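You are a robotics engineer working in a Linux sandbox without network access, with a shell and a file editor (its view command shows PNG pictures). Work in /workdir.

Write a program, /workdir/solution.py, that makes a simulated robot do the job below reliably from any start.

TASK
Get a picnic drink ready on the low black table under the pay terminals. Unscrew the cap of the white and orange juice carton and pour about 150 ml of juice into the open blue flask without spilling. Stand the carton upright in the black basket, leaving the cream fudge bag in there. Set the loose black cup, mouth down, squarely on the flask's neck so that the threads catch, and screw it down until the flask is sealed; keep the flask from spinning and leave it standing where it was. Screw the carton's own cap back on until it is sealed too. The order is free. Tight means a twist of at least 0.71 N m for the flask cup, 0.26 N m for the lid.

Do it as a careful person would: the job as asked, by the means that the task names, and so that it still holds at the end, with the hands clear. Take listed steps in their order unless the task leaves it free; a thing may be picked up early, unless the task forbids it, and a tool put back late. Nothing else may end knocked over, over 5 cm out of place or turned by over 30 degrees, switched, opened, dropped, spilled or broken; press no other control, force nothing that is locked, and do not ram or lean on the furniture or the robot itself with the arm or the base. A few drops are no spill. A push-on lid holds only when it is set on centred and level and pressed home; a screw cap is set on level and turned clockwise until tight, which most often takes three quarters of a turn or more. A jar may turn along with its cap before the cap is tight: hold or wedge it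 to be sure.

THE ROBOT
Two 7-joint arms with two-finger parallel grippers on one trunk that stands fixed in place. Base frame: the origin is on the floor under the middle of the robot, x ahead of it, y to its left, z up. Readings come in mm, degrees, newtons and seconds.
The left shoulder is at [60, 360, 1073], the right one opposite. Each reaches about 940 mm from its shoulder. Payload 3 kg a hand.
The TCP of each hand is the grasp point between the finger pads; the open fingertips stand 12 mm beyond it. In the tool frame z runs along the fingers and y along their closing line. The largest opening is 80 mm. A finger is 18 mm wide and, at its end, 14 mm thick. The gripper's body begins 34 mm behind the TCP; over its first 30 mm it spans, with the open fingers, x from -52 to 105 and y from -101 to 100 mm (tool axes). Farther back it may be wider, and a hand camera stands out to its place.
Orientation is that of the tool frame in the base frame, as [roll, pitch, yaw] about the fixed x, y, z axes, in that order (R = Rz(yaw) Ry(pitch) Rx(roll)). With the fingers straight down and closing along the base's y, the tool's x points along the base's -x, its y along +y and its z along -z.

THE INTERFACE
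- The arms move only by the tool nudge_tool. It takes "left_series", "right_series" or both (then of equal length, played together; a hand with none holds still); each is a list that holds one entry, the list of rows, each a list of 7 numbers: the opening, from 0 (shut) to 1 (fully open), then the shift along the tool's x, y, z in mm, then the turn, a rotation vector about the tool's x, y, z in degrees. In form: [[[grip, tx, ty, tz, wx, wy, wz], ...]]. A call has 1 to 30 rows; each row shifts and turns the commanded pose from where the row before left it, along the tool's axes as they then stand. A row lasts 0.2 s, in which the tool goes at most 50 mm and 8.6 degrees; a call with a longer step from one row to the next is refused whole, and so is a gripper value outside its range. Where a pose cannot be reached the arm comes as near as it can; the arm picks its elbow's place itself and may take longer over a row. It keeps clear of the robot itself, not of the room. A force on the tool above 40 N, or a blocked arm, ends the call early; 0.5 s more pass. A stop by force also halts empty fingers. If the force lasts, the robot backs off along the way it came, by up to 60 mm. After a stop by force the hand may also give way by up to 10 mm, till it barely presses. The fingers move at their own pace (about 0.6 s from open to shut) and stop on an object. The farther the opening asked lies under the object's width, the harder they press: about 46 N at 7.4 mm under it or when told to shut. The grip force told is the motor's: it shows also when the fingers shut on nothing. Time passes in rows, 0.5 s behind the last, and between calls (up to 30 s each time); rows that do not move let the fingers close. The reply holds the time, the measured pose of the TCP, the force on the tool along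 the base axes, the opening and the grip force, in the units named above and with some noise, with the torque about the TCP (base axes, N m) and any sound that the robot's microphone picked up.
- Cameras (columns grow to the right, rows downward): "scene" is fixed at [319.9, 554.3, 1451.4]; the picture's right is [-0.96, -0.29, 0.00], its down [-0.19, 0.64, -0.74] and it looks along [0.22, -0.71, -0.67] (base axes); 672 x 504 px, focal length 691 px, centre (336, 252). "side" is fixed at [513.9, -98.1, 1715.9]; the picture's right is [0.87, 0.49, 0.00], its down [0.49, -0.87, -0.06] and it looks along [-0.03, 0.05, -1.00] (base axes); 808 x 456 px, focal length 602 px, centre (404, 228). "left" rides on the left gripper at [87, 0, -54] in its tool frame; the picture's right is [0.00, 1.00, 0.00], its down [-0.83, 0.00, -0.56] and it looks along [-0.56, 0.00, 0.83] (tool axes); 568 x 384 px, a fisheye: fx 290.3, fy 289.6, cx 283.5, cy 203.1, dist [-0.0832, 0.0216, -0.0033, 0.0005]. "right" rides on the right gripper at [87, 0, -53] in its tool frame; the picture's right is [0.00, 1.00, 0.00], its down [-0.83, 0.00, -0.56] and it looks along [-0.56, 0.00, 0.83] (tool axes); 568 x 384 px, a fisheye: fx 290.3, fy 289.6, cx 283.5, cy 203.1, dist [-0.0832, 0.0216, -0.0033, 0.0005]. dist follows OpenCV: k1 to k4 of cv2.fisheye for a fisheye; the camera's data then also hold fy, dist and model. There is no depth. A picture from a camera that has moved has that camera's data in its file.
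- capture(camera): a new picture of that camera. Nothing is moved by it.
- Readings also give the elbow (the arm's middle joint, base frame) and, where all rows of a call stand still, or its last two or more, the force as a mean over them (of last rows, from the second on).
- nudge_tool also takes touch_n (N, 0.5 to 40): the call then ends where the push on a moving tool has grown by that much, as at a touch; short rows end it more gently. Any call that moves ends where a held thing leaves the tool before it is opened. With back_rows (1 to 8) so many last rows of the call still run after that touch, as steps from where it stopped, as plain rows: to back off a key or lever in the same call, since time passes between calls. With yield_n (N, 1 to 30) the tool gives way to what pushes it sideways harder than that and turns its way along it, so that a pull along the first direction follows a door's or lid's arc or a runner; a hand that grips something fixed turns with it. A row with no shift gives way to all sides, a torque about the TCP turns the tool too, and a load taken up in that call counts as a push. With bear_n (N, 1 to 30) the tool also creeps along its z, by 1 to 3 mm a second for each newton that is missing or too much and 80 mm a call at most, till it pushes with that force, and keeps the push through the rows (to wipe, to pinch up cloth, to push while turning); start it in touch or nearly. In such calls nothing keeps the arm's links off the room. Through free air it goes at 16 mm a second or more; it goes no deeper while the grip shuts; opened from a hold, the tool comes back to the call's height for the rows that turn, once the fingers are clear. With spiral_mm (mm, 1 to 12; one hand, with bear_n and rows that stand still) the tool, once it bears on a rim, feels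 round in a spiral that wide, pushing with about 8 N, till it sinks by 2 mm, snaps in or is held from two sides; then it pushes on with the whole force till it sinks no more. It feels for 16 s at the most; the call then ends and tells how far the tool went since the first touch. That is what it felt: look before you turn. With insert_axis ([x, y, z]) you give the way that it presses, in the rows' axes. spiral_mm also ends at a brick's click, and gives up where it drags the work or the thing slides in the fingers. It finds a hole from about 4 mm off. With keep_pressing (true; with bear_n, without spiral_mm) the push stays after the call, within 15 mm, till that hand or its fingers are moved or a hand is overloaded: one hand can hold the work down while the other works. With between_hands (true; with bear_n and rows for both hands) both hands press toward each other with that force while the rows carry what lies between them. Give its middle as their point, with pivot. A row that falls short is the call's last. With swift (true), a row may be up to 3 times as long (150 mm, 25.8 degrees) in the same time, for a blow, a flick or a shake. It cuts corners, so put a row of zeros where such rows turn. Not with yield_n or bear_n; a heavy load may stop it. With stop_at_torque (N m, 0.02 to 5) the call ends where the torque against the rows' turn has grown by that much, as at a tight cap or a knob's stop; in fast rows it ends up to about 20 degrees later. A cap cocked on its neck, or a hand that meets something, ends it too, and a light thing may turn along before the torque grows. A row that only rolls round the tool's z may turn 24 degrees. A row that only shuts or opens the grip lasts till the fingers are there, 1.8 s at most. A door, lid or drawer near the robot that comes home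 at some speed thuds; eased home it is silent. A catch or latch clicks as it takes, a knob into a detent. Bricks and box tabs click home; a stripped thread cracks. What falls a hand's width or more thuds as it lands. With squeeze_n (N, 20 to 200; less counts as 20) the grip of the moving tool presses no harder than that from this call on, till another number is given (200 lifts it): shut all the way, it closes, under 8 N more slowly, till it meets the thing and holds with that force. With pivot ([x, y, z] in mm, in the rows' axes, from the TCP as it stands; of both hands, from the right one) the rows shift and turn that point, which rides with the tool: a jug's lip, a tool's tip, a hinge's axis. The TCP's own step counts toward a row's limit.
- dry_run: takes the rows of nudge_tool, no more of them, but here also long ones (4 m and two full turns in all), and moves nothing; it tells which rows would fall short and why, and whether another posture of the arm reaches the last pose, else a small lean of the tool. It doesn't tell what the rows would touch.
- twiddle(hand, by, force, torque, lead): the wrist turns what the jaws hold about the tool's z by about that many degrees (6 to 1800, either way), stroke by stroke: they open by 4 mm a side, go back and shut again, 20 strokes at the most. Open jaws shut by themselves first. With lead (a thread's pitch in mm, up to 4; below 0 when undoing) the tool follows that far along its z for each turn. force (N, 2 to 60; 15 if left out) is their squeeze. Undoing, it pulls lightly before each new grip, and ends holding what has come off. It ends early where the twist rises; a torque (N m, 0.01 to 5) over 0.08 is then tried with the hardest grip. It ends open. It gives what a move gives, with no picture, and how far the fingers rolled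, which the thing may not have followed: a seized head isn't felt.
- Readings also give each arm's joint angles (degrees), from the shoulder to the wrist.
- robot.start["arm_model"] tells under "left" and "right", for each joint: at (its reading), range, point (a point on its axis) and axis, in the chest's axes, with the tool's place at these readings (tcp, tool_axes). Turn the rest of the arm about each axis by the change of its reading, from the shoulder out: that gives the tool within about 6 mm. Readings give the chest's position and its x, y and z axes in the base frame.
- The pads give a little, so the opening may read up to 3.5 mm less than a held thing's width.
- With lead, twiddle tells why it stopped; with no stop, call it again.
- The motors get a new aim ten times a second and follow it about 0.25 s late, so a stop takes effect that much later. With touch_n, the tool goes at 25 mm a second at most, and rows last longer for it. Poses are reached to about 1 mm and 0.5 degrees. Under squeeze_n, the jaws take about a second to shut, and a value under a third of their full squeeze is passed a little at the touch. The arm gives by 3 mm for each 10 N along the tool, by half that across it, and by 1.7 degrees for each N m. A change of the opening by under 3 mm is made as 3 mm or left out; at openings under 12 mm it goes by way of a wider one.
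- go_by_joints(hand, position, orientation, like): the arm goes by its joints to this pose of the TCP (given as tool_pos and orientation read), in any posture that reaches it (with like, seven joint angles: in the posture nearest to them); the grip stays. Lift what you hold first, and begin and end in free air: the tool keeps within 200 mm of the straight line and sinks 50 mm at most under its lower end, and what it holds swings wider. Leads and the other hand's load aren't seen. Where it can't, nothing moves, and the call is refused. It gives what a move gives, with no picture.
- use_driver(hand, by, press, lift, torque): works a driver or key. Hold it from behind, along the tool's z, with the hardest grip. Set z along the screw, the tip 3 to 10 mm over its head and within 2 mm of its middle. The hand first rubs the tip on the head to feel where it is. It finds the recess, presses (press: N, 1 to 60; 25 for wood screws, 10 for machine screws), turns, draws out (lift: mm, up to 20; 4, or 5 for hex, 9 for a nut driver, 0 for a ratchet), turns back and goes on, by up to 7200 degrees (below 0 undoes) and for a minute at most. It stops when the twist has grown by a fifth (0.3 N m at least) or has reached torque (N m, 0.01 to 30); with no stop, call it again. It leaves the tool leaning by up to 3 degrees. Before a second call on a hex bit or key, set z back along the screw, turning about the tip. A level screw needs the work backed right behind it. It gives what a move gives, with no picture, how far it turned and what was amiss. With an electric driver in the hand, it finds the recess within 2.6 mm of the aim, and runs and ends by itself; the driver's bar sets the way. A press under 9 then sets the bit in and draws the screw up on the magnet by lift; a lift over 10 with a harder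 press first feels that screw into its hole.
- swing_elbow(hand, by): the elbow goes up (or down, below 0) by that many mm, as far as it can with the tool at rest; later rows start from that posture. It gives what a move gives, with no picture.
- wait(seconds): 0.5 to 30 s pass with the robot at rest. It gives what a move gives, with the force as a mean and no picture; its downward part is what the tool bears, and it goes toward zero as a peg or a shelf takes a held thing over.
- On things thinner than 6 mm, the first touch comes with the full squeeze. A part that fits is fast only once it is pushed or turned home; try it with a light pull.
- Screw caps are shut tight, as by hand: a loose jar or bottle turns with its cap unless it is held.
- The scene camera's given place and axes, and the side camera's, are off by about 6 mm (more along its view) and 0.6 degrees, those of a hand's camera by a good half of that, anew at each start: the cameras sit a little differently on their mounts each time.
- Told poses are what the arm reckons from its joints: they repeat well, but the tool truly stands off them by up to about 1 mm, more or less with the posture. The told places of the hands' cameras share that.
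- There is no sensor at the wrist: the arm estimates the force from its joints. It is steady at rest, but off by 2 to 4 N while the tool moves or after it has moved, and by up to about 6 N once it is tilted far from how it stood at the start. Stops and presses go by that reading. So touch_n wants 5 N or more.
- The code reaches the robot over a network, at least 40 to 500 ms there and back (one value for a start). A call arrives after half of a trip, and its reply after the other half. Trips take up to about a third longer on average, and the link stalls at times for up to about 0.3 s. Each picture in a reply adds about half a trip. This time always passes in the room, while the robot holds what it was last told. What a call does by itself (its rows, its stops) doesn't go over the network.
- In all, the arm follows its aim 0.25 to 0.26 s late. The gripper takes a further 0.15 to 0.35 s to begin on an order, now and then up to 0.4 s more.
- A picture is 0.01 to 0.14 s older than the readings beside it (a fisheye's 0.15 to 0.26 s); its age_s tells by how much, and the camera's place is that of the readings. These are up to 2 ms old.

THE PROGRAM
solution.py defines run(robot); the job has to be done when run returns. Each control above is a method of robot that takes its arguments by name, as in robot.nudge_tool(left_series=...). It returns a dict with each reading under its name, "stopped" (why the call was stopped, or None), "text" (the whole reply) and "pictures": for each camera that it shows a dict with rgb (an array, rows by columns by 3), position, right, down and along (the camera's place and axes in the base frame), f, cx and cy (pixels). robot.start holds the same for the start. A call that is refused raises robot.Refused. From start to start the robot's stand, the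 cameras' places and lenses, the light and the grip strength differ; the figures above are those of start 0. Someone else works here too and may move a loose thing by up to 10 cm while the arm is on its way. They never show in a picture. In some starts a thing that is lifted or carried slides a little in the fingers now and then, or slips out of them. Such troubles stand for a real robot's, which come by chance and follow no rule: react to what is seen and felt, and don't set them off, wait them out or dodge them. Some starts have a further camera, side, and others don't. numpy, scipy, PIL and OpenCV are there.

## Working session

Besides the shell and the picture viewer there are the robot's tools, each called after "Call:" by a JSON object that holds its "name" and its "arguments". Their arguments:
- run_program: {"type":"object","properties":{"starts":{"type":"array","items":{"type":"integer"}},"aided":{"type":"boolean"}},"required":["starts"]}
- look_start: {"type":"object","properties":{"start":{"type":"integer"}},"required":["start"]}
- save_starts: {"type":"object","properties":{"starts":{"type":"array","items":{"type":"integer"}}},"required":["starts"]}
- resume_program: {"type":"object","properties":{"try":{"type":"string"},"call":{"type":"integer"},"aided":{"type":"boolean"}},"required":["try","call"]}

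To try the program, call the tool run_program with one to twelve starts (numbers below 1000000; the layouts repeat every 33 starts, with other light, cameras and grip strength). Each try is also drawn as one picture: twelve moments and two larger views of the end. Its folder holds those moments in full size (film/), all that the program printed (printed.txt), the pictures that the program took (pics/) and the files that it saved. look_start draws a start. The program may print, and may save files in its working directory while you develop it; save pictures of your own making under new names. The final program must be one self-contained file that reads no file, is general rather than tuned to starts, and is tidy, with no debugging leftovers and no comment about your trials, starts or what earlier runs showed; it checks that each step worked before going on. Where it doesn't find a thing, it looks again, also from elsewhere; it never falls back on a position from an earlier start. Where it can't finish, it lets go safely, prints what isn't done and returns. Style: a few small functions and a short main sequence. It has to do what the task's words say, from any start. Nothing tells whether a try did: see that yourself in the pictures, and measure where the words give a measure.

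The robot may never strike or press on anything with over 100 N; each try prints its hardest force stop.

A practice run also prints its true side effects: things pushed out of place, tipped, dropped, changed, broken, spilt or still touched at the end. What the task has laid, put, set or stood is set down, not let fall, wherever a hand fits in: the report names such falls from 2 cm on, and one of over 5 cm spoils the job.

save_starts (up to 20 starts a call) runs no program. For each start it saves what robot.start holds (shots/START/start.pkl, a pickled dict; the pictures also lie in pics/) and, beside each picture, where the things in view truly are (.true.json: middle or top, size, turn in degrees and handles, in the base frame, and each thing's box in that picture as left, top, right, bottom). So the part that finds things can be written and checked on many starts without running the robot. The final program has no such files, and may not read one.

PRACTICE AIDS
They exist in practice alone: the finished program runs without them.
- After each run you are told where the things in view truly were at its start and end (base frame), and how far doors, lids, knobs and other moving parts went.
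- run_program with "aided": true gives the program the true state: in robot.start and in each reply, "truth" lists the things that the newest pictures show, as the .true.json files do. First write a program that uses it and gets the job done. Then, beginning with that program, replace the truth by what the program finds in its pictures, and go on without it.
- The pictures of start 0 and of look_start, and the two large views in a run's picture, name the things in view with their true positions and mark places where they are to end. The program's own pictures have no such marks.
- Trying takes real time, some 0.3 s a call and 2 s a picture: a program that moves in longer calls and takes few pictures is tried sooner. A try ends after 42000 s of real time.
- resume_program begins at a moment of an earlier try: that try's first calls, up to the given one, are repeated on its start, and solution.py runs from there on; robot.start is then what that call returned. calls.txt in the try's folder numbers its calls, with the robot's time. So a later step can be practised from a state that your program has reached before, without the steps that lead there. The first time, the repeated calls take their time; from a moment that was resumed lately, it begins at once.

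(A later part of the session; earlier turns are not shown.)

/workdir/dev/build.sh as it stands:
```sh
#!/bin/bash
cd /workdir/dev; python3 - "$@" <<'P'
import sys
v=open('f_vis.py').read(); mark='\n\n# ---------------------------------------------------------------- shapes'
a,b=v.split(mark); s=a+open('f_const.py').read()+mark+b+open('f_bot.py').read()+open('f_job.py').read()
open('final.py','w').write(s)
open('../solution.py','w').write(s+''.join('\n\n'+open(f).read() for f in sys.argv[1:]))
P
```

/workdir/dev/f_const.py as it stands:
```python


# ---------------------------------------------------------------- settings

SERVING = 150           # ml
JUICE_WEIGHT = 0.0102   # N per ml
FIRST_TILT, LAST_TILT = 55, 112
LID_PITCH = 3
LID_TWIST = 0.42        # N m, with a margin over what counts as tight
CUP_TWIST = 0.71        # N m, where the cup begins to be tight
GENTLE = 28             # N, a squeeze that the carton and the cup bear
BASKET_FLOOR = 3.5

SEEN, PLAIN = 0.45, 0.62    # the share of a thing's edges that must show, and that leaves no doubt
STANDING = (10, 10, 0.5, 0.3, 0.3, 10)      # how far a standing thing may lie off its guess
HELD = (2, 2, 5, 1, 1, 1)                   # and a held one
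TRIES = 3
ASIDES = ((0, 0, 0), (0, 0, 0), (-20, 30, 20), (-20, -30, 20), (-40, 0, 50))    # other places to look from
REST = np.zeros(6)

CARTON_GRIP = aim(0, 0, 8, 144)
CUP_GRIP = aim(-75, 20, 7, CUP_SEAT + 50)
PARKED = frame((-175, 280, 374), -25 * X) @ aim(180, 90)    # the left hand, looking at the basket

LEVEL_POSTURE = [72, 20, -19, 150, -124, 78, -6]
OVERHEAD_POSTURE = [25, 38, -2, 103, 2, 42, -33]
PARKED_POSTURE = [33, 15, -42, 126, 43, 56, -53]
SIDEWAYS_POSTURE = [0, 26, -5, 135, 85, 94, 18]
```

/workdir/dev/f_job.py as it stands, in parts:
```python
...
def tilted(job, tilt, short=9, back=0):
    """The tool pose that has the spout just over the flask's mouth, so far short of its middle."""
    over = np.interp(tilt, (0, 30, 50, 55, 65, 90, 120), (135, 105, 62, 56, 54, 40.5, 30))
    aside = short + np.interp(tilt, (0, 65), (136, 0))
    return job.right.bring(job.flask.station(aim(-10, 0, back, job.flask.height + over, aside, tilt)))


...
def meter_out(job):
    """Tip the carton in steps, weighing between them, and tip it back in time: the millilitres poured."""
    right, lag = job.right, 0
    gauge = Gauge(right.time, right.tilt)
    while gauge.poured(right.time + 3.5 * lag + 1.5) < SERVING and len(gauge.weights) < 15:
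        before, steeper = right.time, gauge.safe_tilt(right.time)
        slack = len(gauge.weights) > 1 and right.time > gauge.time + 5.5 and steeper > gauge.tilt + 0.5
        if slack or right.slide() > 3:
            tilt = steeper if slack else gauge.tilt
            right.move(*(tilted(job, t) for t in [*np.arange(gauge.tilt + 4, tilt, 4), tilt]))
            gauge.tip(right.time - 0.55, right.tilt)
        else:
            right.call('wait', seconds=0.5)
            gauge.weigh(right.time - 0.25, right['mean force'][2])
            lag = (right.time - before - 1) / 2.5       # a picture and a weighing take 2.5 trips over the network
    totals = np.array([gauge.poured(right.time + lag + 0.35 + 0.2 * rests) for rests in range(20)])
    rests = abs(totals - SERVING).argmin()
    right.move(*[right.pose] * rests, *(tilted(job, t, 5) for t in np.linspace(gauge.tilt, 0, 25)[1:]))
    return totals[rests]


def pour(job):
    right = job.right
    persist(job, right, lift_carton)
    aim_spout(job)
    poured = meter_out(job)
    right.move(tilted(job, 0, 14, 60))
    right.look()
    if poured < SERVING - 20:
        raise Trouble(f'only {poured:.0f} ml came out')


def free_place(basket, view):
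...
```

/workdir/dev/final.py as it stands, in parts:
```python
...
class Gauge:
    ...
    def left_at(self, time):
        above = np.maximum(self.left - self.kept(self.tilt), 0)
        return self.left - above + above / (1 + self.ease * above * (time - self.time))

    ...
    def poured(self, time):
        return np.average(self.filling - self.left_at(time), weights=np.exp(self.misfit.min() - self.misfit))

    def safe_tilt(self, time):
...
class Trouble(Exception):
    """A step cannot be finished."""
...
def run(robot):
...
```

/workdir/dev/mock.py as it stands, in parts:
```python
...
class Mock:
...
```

View /workdir/dev/m1.png

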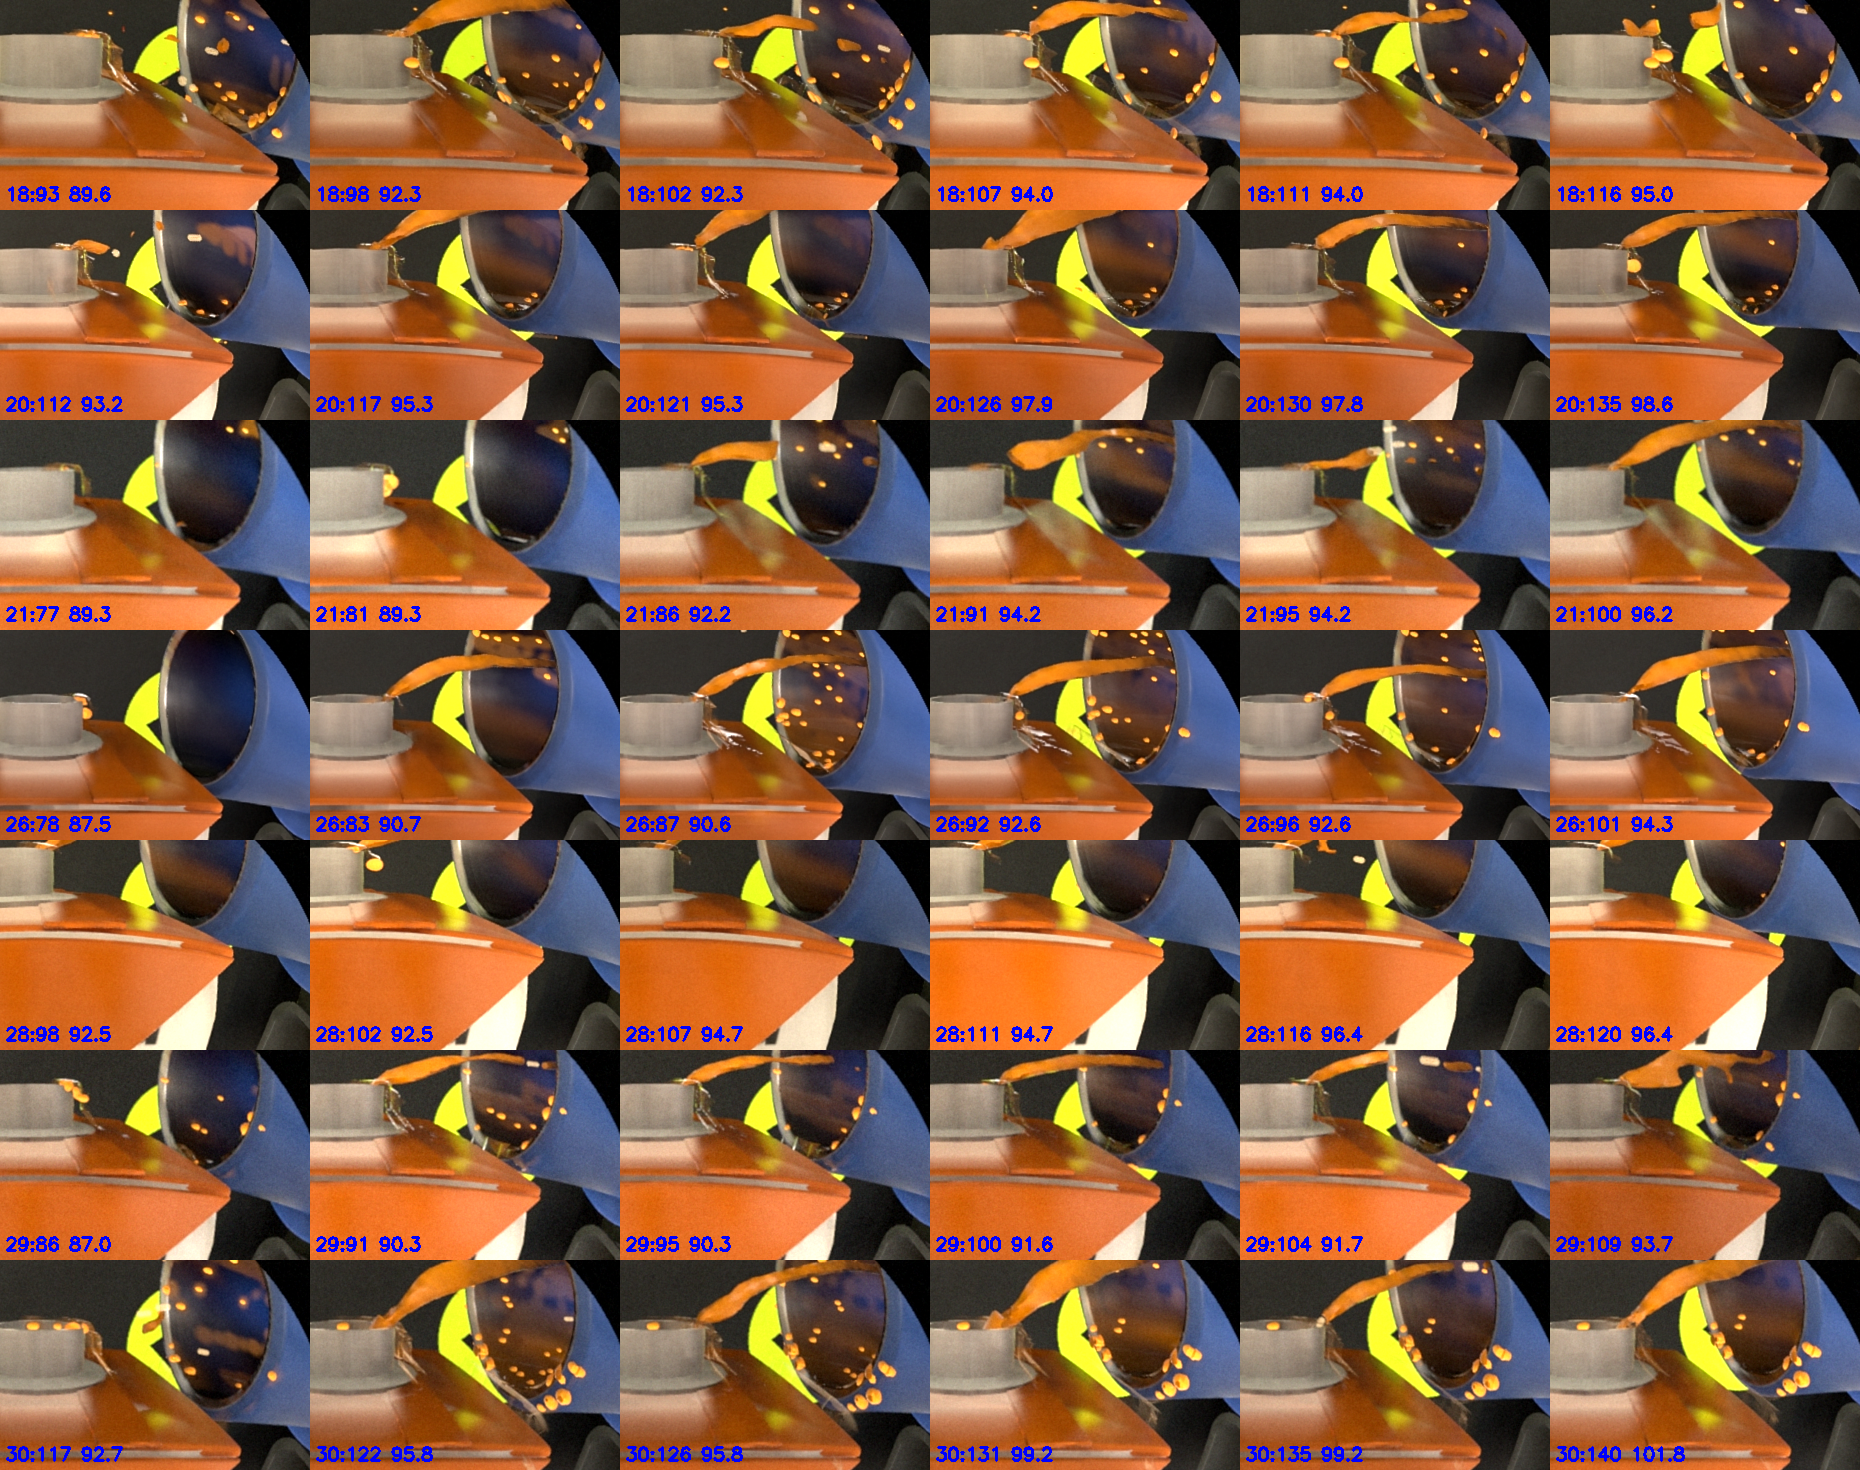

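```bash
cd /workdir/dev; python3 - <<'P'
s=open('f_job.py').read()
s=s.replace("aside = short + np.interp(tilt, (0, 65), (136, 0))","aside = short + np.interp(tilt, (0, 65, 88, 102), (136, 0, 0, -3))")
s=s.replace("tilted(job, t, 5) for t","tilted(job, t, 6) for t")
s=s.replace("""        raise Trouble(f'only {poured:.0f} ml came out')
""","""        raise Trouble(f'only {poured:.0f} ml came out')
    print(f'Poured about {poured:.0f} ml.')
""")
open('f_job.py','w').write(s)
P
grep -n "JUICE_WEIGHT" f_*.py; cat cal.py | head -60; cat t2.py; sed -n 1,200p mock.py
```

```text
f_bot.py:57:        self.weights.append((force / JUICE_WEIGHT, self.left_at(time)))
f_const.py:6:JUICE_WEIGHT = 0.0102   # N per ml
import re,sys,numpy as np
from scipy.optimize import least_squares
np.set_printoptions(precision=1,suppress=True,linewidth=220)
def load(run,s):
    L=open(f'/workdir/runs/{run}_start{s}/log.txt').read().split('\n'); seg=[]; last=None
    for i,l in enumerate(L):
        a=l.split()
        if not a: continue
        if a[0]=='TIP': seg.append(dict(t=float(a[1]),tilt=float(a[2]),w=[],rows=last[1]))
        elif a[0]=='WEIGH' and seg: seg[-1]['w'].append((float(a[1]),float(a[3])))
        elif a[0]=='POURED': back=last; break
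        elif a[0][0]=='#' and 'nudge_tool' in l: last=(float(a[1][2:]),int(re.search(r"series': (\d+)",l).group(1)),int(a[0][1:]))
    C={int(l.split()[0]):float(l.split()[1]) for l in open(f'/workdir/runs/{run}_start{s}/calls.txt') if l[0].isdigit()}
    return seg,back,C,L
def kept(t,sl=1): return 14.2*np.clip(22+sl*np.linspace(14,229,100)/np.tan(np.radians(t)),0,66).mean()
TT=np.arange(50,125,.1); KK=np.array([kept(t) for t in TT])
def sim(seg,tb,V0,k,n=2,sl=1,lag=0):
    seg=[s for s in seg if s['tilt']>76]; plan=[(0,75)]
    for s in seg: plan+=[(s['t']-.1,plan[-1][1]),(s['t']+.1,s['tilt'])]
    plan+=[(tb,plan[-1][1]),(tb+1.6,plan[-1][1]-32)]
    T=np.arange(seg[0]['t']-1,tb+2,.05); eq=np.interp(90+(np.interp(T,*zip(*plan))-90)*sl,TT,KK); V=V0; out=[]
    for q in eq: V-=.05*k*6400*(max(0,V-q)/80)**n; out.append(V0-V)
    return T,np.array(out),seg
def resid(seg,tb,V0,k,gain=1,n=2,sl=1,lag=0):
    T,out,seg=sim(seg,tb,V0,k,n,sl); R=[]
    for s in seg:
        w=np.array(s['w'])
        if len(w)<2: continue
        r=w[:,1]-gain*np.interp(w[:,0]-lag,T,out); R.append(r-r.mean())
    return R,out[-1]
def tback(run,s):
    seg,back,C,L=load(run,s); 
    # rows of the tip-back: the last call(s) before POURED
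    rows=back[1]; t0=back[0]-.5-.2*rows
    return seg,back,t0
if __name__=='__main__':
  for s,true in((23,128),(24,151),(25,149),(27,142),(31,147)):
    seg,back,C,L=load('013',s); i=[j for j,l in enumerate(L) if 'POURED' in l][0]
    print(s,[l[:75] for l in L[i-4:i] if l[0]=='#'], 'last weigh',seg[-1]['w'][-1])
def tb(run,s):
    seg,back,C,L=load(run,s); i=[j for j,l in enumerate(L) if 'POURED' in l][0]; c=[l for l in L[i-4:i] if l[0]=='#']
    j=max(k for k,l in enumerate(c) if ' wait ' in l or 'capture' in l); n=[int(re.search(r"series': (\d+)",l).group(1)) for l in c[j+1:]]
    t0=float(c[j+1].split()[1][2:])-.5-.2*n[0]; return seg,t0+.2*(sum(n)-25)+.25
if __name__=='__main__':
  D={s:tb('013',s)+(t,) for s,t in((23,128),(24,151),(25,149),(27,142),(31,147))}
  for s,(seg,t,true) in D.items():
    for name,x0,f in(('free',[330,1.27],lambda x:np.concatenate(resid(seg,t,x[0],x[1]*1e-3)[0])),
                     ('tied',[330,1.27],lambda x:np.r_[np.concatenate(resid(seg,t,x[0],x[1]*1e-3)[0]),3*(resid(seg,t,x[0],x[1]*1e-3)[1]-true)])):
        x0[0]=kept(seg[-1]['tilt'])+210
        r=least_squares(f,x0,x_scale=[10,.1],diff_step=1e-3); R,tot=resid(seg,t,r.x[0],r.x[1]*1e-3)
        print(s,name,'V0 %.0f k %.2f total %.0f true %d rms %.2f'%(*r.x,tot,true,np.concatenate(R).std()),*R[-5:])
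import sys,warnings; warnings.simplefilter('ignore')
import numpy as np, io, contextlib
import final as S, mock
from mock import *
def one(V,trip,k,n,sl,rng,trace=False,meter=None):
    m=Mock(V,trip,k,n,sl,rng); m.open=True; job=S.Job(m); job.flask.pose=P[S.flask_shape]; job.carton.pose=P[S.carton_shape]
    r=job.right; r.load=job.carton; r.grasp=inv(CARTON_GRIP); r.opening=0; m.w['right']=66
    m.T['right']=S.tilted(job,50); m.plan=[(0,50)]; r.readings.update(m.reply()); r.move(S.tilted(job,55))
    if trace:
        w=S.Gauge.weigh
        def ww(self,t,f):
            w(self,t,f); p=np.exp(self.misfit.min()-self.misfit); print('  t %.1f tilt %.1f est %.0f true %.0f V0 %.0f k %.2f'%(t,self.tilt,self.poured(m.t),m.V0-m.V,np.average(self.filling,weights=p),1e3*np.average(self.ease,weights=p)))
        S.Gauge.weigh=ww
    est=(meter or S.meter_out)(job)
    if trace: S.Gauge.weigh=w
    return m.V0-m.V,est,m.flow,m.qmax
def table(meter=None,N=16):
    for label,kr,n,sl in(('nominal',.12,2,1),('k wide',.35,2,1),('n1.5',.12,1.5,1),('n2.5',.12,2.5,1),('slope.85',.12,2,.85),('slope1.15',.12,2,1.15)):
        rng=np.random.default_rng(1); o=np.array([one(rng.uniform(280,700),rng.uniform(.04,.5),4.9*np.exp(rng.normal(0,kr)),n,sl,rng,meter=meter) for i in range(N)])
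        print(label,'poured %.0f sd %.1f [%.0f %.0f]'%(o[:,0].mean(),o[:,0].std(),o[:,0].min(),o[:,0].max()),'est %.0f sd %.1f'%(o[:,1].mean(),o[:,1].std()),'flow %.1f max %.1f'%(o[:,2].mean(),o[:,2].max()),'qmax %.0f %.0f'%(o[:,3].mean(),o[:,3].max()),flush=True)
if __name__=='__main__':
    rng=np.random.default_rng(0)
    for V,trip in((350,.1),(500,.45)): print(V,trip,one(V,trip,4.9,2,1,rng,True))
    table()
import sys, numpy as np
import final as S
from final import *
class Refused(Exception): pass
def veq(t,sl=1): return np.clip(22+sl*(np.linspace(0,215,60)+14)/np.tan(np.radians(max(t,1))),0,66).mean()*14.19
class Mock:
    Refused=Refused
    def __init__(m,V,trip,k,n,sl,rng):
        m.T={'left':frame((529,158,1105))@aim(180,90),'right':frame((444,-196,1040))@aim(180,90)}; m.w={'left':80,'right':80}; m.t=0; m.trip=trip; m.V=m.V0=V; m.k=k; m.n=n; m.sl=sl; m.rng=rng; m.plan=[(0,0)]; m.bias=0; m.flow=0; m.qmax=0; m.calls=0; m.mf=0; m.tw=0; m.turn=0; m.open=False
        m.start=m.reply()
    def run(m,T):
        v=[]
        for i in range(max(1,round(T/.05))):
            tilt=np.interp(m.t-.25,*zip(*m.plan[-40:])); q=m.k*(max(0,m.V-veq(tilt,m.sl))/62)**m.n if tilt>50 and m.open else 0; m.V-=q*.05; m.t+=.05; v.append(m.V); m.flow+=.05*(q>.5); m.qmax=max(m.qmax,q)
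        return np.mean(v)
    def net(m,f=1): m.run(f*m.trip/2*(1+m.rng.exponential(.25))+(m.rng.random()<.03)*.3)
    def reply(m,stop=None,f=1):
        r=dict(time_s=m.t,stopped=stop,pictures=dict(left=None,right=None)); m.calls+=1
        for h in m.T:
            r.update({h+'_tool_pos':m.T[h][:3,3].tolist(),h+'_orientation':Rotation.from_matrix(m.T[h][:3,:3]).as_euler('xyz',degrees=True).tolist(),h+'_grip_width':m.w[h],h+'_moment':[0,0,m.tw*(1 if h=='left' else -1)],h+'_mean force':[0,0,m.mf]})
        m.net(f); return r
    def nudge_tool(m,left_series=None,right_series=None,**o):
        h='left' if left_series else 'right'; rows=(left_series or right_series)[0]; assert 1<=len(rows)<=30; m.net(); stop=None
        m.plan.append((m.t,m.plan[-1][1])); t=m.t
        for r in rows:
            assert 0<=r[0]<=1 and norm(r[1:4])<=50 and norm(r[4:])<=8.6,r
            a=heading(m.T[h][:3,2]); m.T[h]=m.T[h]@frame(r[1:4],r[4:]); t+=.2
            if h=='right': m.plan.append((t,np.degrees(np.arccos(np.clip(m.T[h][2,0],-1,1)))))
            z=m.T[h][2,3]
            if r[0]>0: m.w[h]=r[0]*80; m.tw=0
            elif m.w[h]>75 or (h=='left' and m.w[h] in(38,42)): m.w[h]=(26 if m.T[h][2,2]<-.9 else 72) if h=='left' else 66 if 690<z<720 else 72
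            elif h=='left' and m.w[h]==72:
                m.turn+=a-heading(m.T[h][:3,2]); m.tw=np.interp(m.turn,(330,338,360,365),(0,.9,1,3))
                if m.tw>o.get('stop_at_torque',9): stop='torque'; break
        m.run(t-m.t+.5); m.bias=m.rng.normal(0,50); return m.reply(stop)
    def go_by_joints(m,hand,position,orientation,like):
        m.T[hand]=frame(position,Rotation.from_euler('xyz',orientation,degrees=True).as_rotvec(True)); m.run(3); return m.reply()
    def capture(m,camera): m.net(); return dict(pictures=m.reply(f=2)['pictures'])
    def wait(m,seconds): m.net(); m.run(.5); m.mf=(-m.run(seconds)+m.bias+m.rng.normal(0,1))*.0102; return m.reply()
    def twiddle(m,hand,by,**k): m.open=by<0; m.w[hand]=26 if by<0 else 41; return m.reply('it has come off' if by<0 else 'rose to the torque')
class V:
    def __init__(s,*a): pass
    def hide(s,c): pass
    def project(s,p): return p
    def sample(s,c,p): return np.ones(len(p)) if c=='clear' else 100.*(p[:,1]<-50)
S.View=V; S.calibrate=lambda *a:(1,np.eye(4))
P={S.flask_shape:frame((619,-195,556)),S.carton_shape:frame((570,80,556)),S.cup_shape:frame((517,-150,556)),S.basket_shape:frame((693,6,556),76*Z)}
S.fit=lambda v,s,g,sp:(.9,g)
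S.locate=lambda views,shape,g,*a:(.9 if len(g)==1 else .8,g[0] if len(g)==1 else P.get(shape,g[0]))
if __name__=='__main__':
    import io, contextlib
    rng=np.random.default_rng(0); m=Mock(400,.2,4.9,2,1,rng); S.run(m); print(m.V0-m.V,m.calls,m.t,m.turn)
    for label,kr,n,sl in(('nominal',.15,2,1),('k wide',.4,2,1),('n1.5',.15,1.5,1),('n2.5',.15,2.5,1),('slope.85',.15,2,.85),('slope1.15',.15,2,1.15)):
      for trip in(.05,.5):
        o=[]
        for i in range(12):
            m=Mock(rng.uniform(250,750),trip,4.9*np.exp(rng.normal(0,kr)),n,sl,rng)
            with contextlib.redirect_stdout(io.StringIO()) as f: S.run(m)
            if not f.getvalue().startswith('Done'): print(f.getvalue())
            o.append((m.V0-m.V,m.flow,m.qmax))
        o=np.array(o); print(label,trip,'poured %.0f sd %.1f [%.0f %.0f]'%(o[:,0].mean(),o[:,0].std(),o[:,0].min(),o[:,0].max()),'flow %.1f max %.1f'%(o[:,1].mean(),o[:,1].max()),'qmax %.0f %.0f'%(o[:,2].mean(),o[:,2].max()),flush=True)
```

```bash
cd /workdir/dev; python3 - <<'P'
s=open('f_const.py').read()
s=s.replace("JUICE_WEIGHT = 0.0102   # N per ml\n","JUICE_WEIGHT = 0.0102   # N per ml\nGAUGE_SCALE = 0.965     # ml of juice for each ml of the gauge's model\n")
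open('f_const.py','w').write(s)
s=open('f_bot.py').read()
s=s.replace("""        return np.average(self.filling - self.left_at(time), weights=np.exp(self.misfit.min() - self.misfit))
""","""        odds = np.exp(self.misfit.min() - self.misfit)
        return GAUGE_SCALE * np.average(self.filling - self.left_at(time), weights=odds)
""")
open('f_bot.py','w').write(s)
P
./build.sh; python3 -c "
import mock,numpy as np,final as S
for V in (300,400,600):
    m=mock.Mock(V,.2,4.9,2,1,np.random.default_rng(0)); S.run(m); print(m.V0-m.V,m.calls,m.t)"; cmp final.py ../solution.py && wc ../solution.py; python3 -m pyflakes ../solution.py; awk 'length>120' ../solution.py
```

```text
Poured about 150 ml.
Done: the juice is in the flask, the carton is in the basket, and both are sealed.
161.44511533819627 232 304.3000000000349
Poured about 150 ml.
Done: the juice is in the flask, the carton is in the basket, and both are sealed.
159.28472707434736 223 295.900000000033
Poured about 150 ml.
Done: the juice is in the flask, the carton is in the basket, and both are sealed.
162.19735795525207 205 280.4500000000295
  933  4946 39658 ../solution.py
/workdir/dev/final.py:458: UserWarning: Gimbal lock detected. Setting third angle to zero since it is not possible to uniquely determine all angles.
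  reply = getattr(self.robot, control)(**arguments)
python3.13: No module named pyflakes
```

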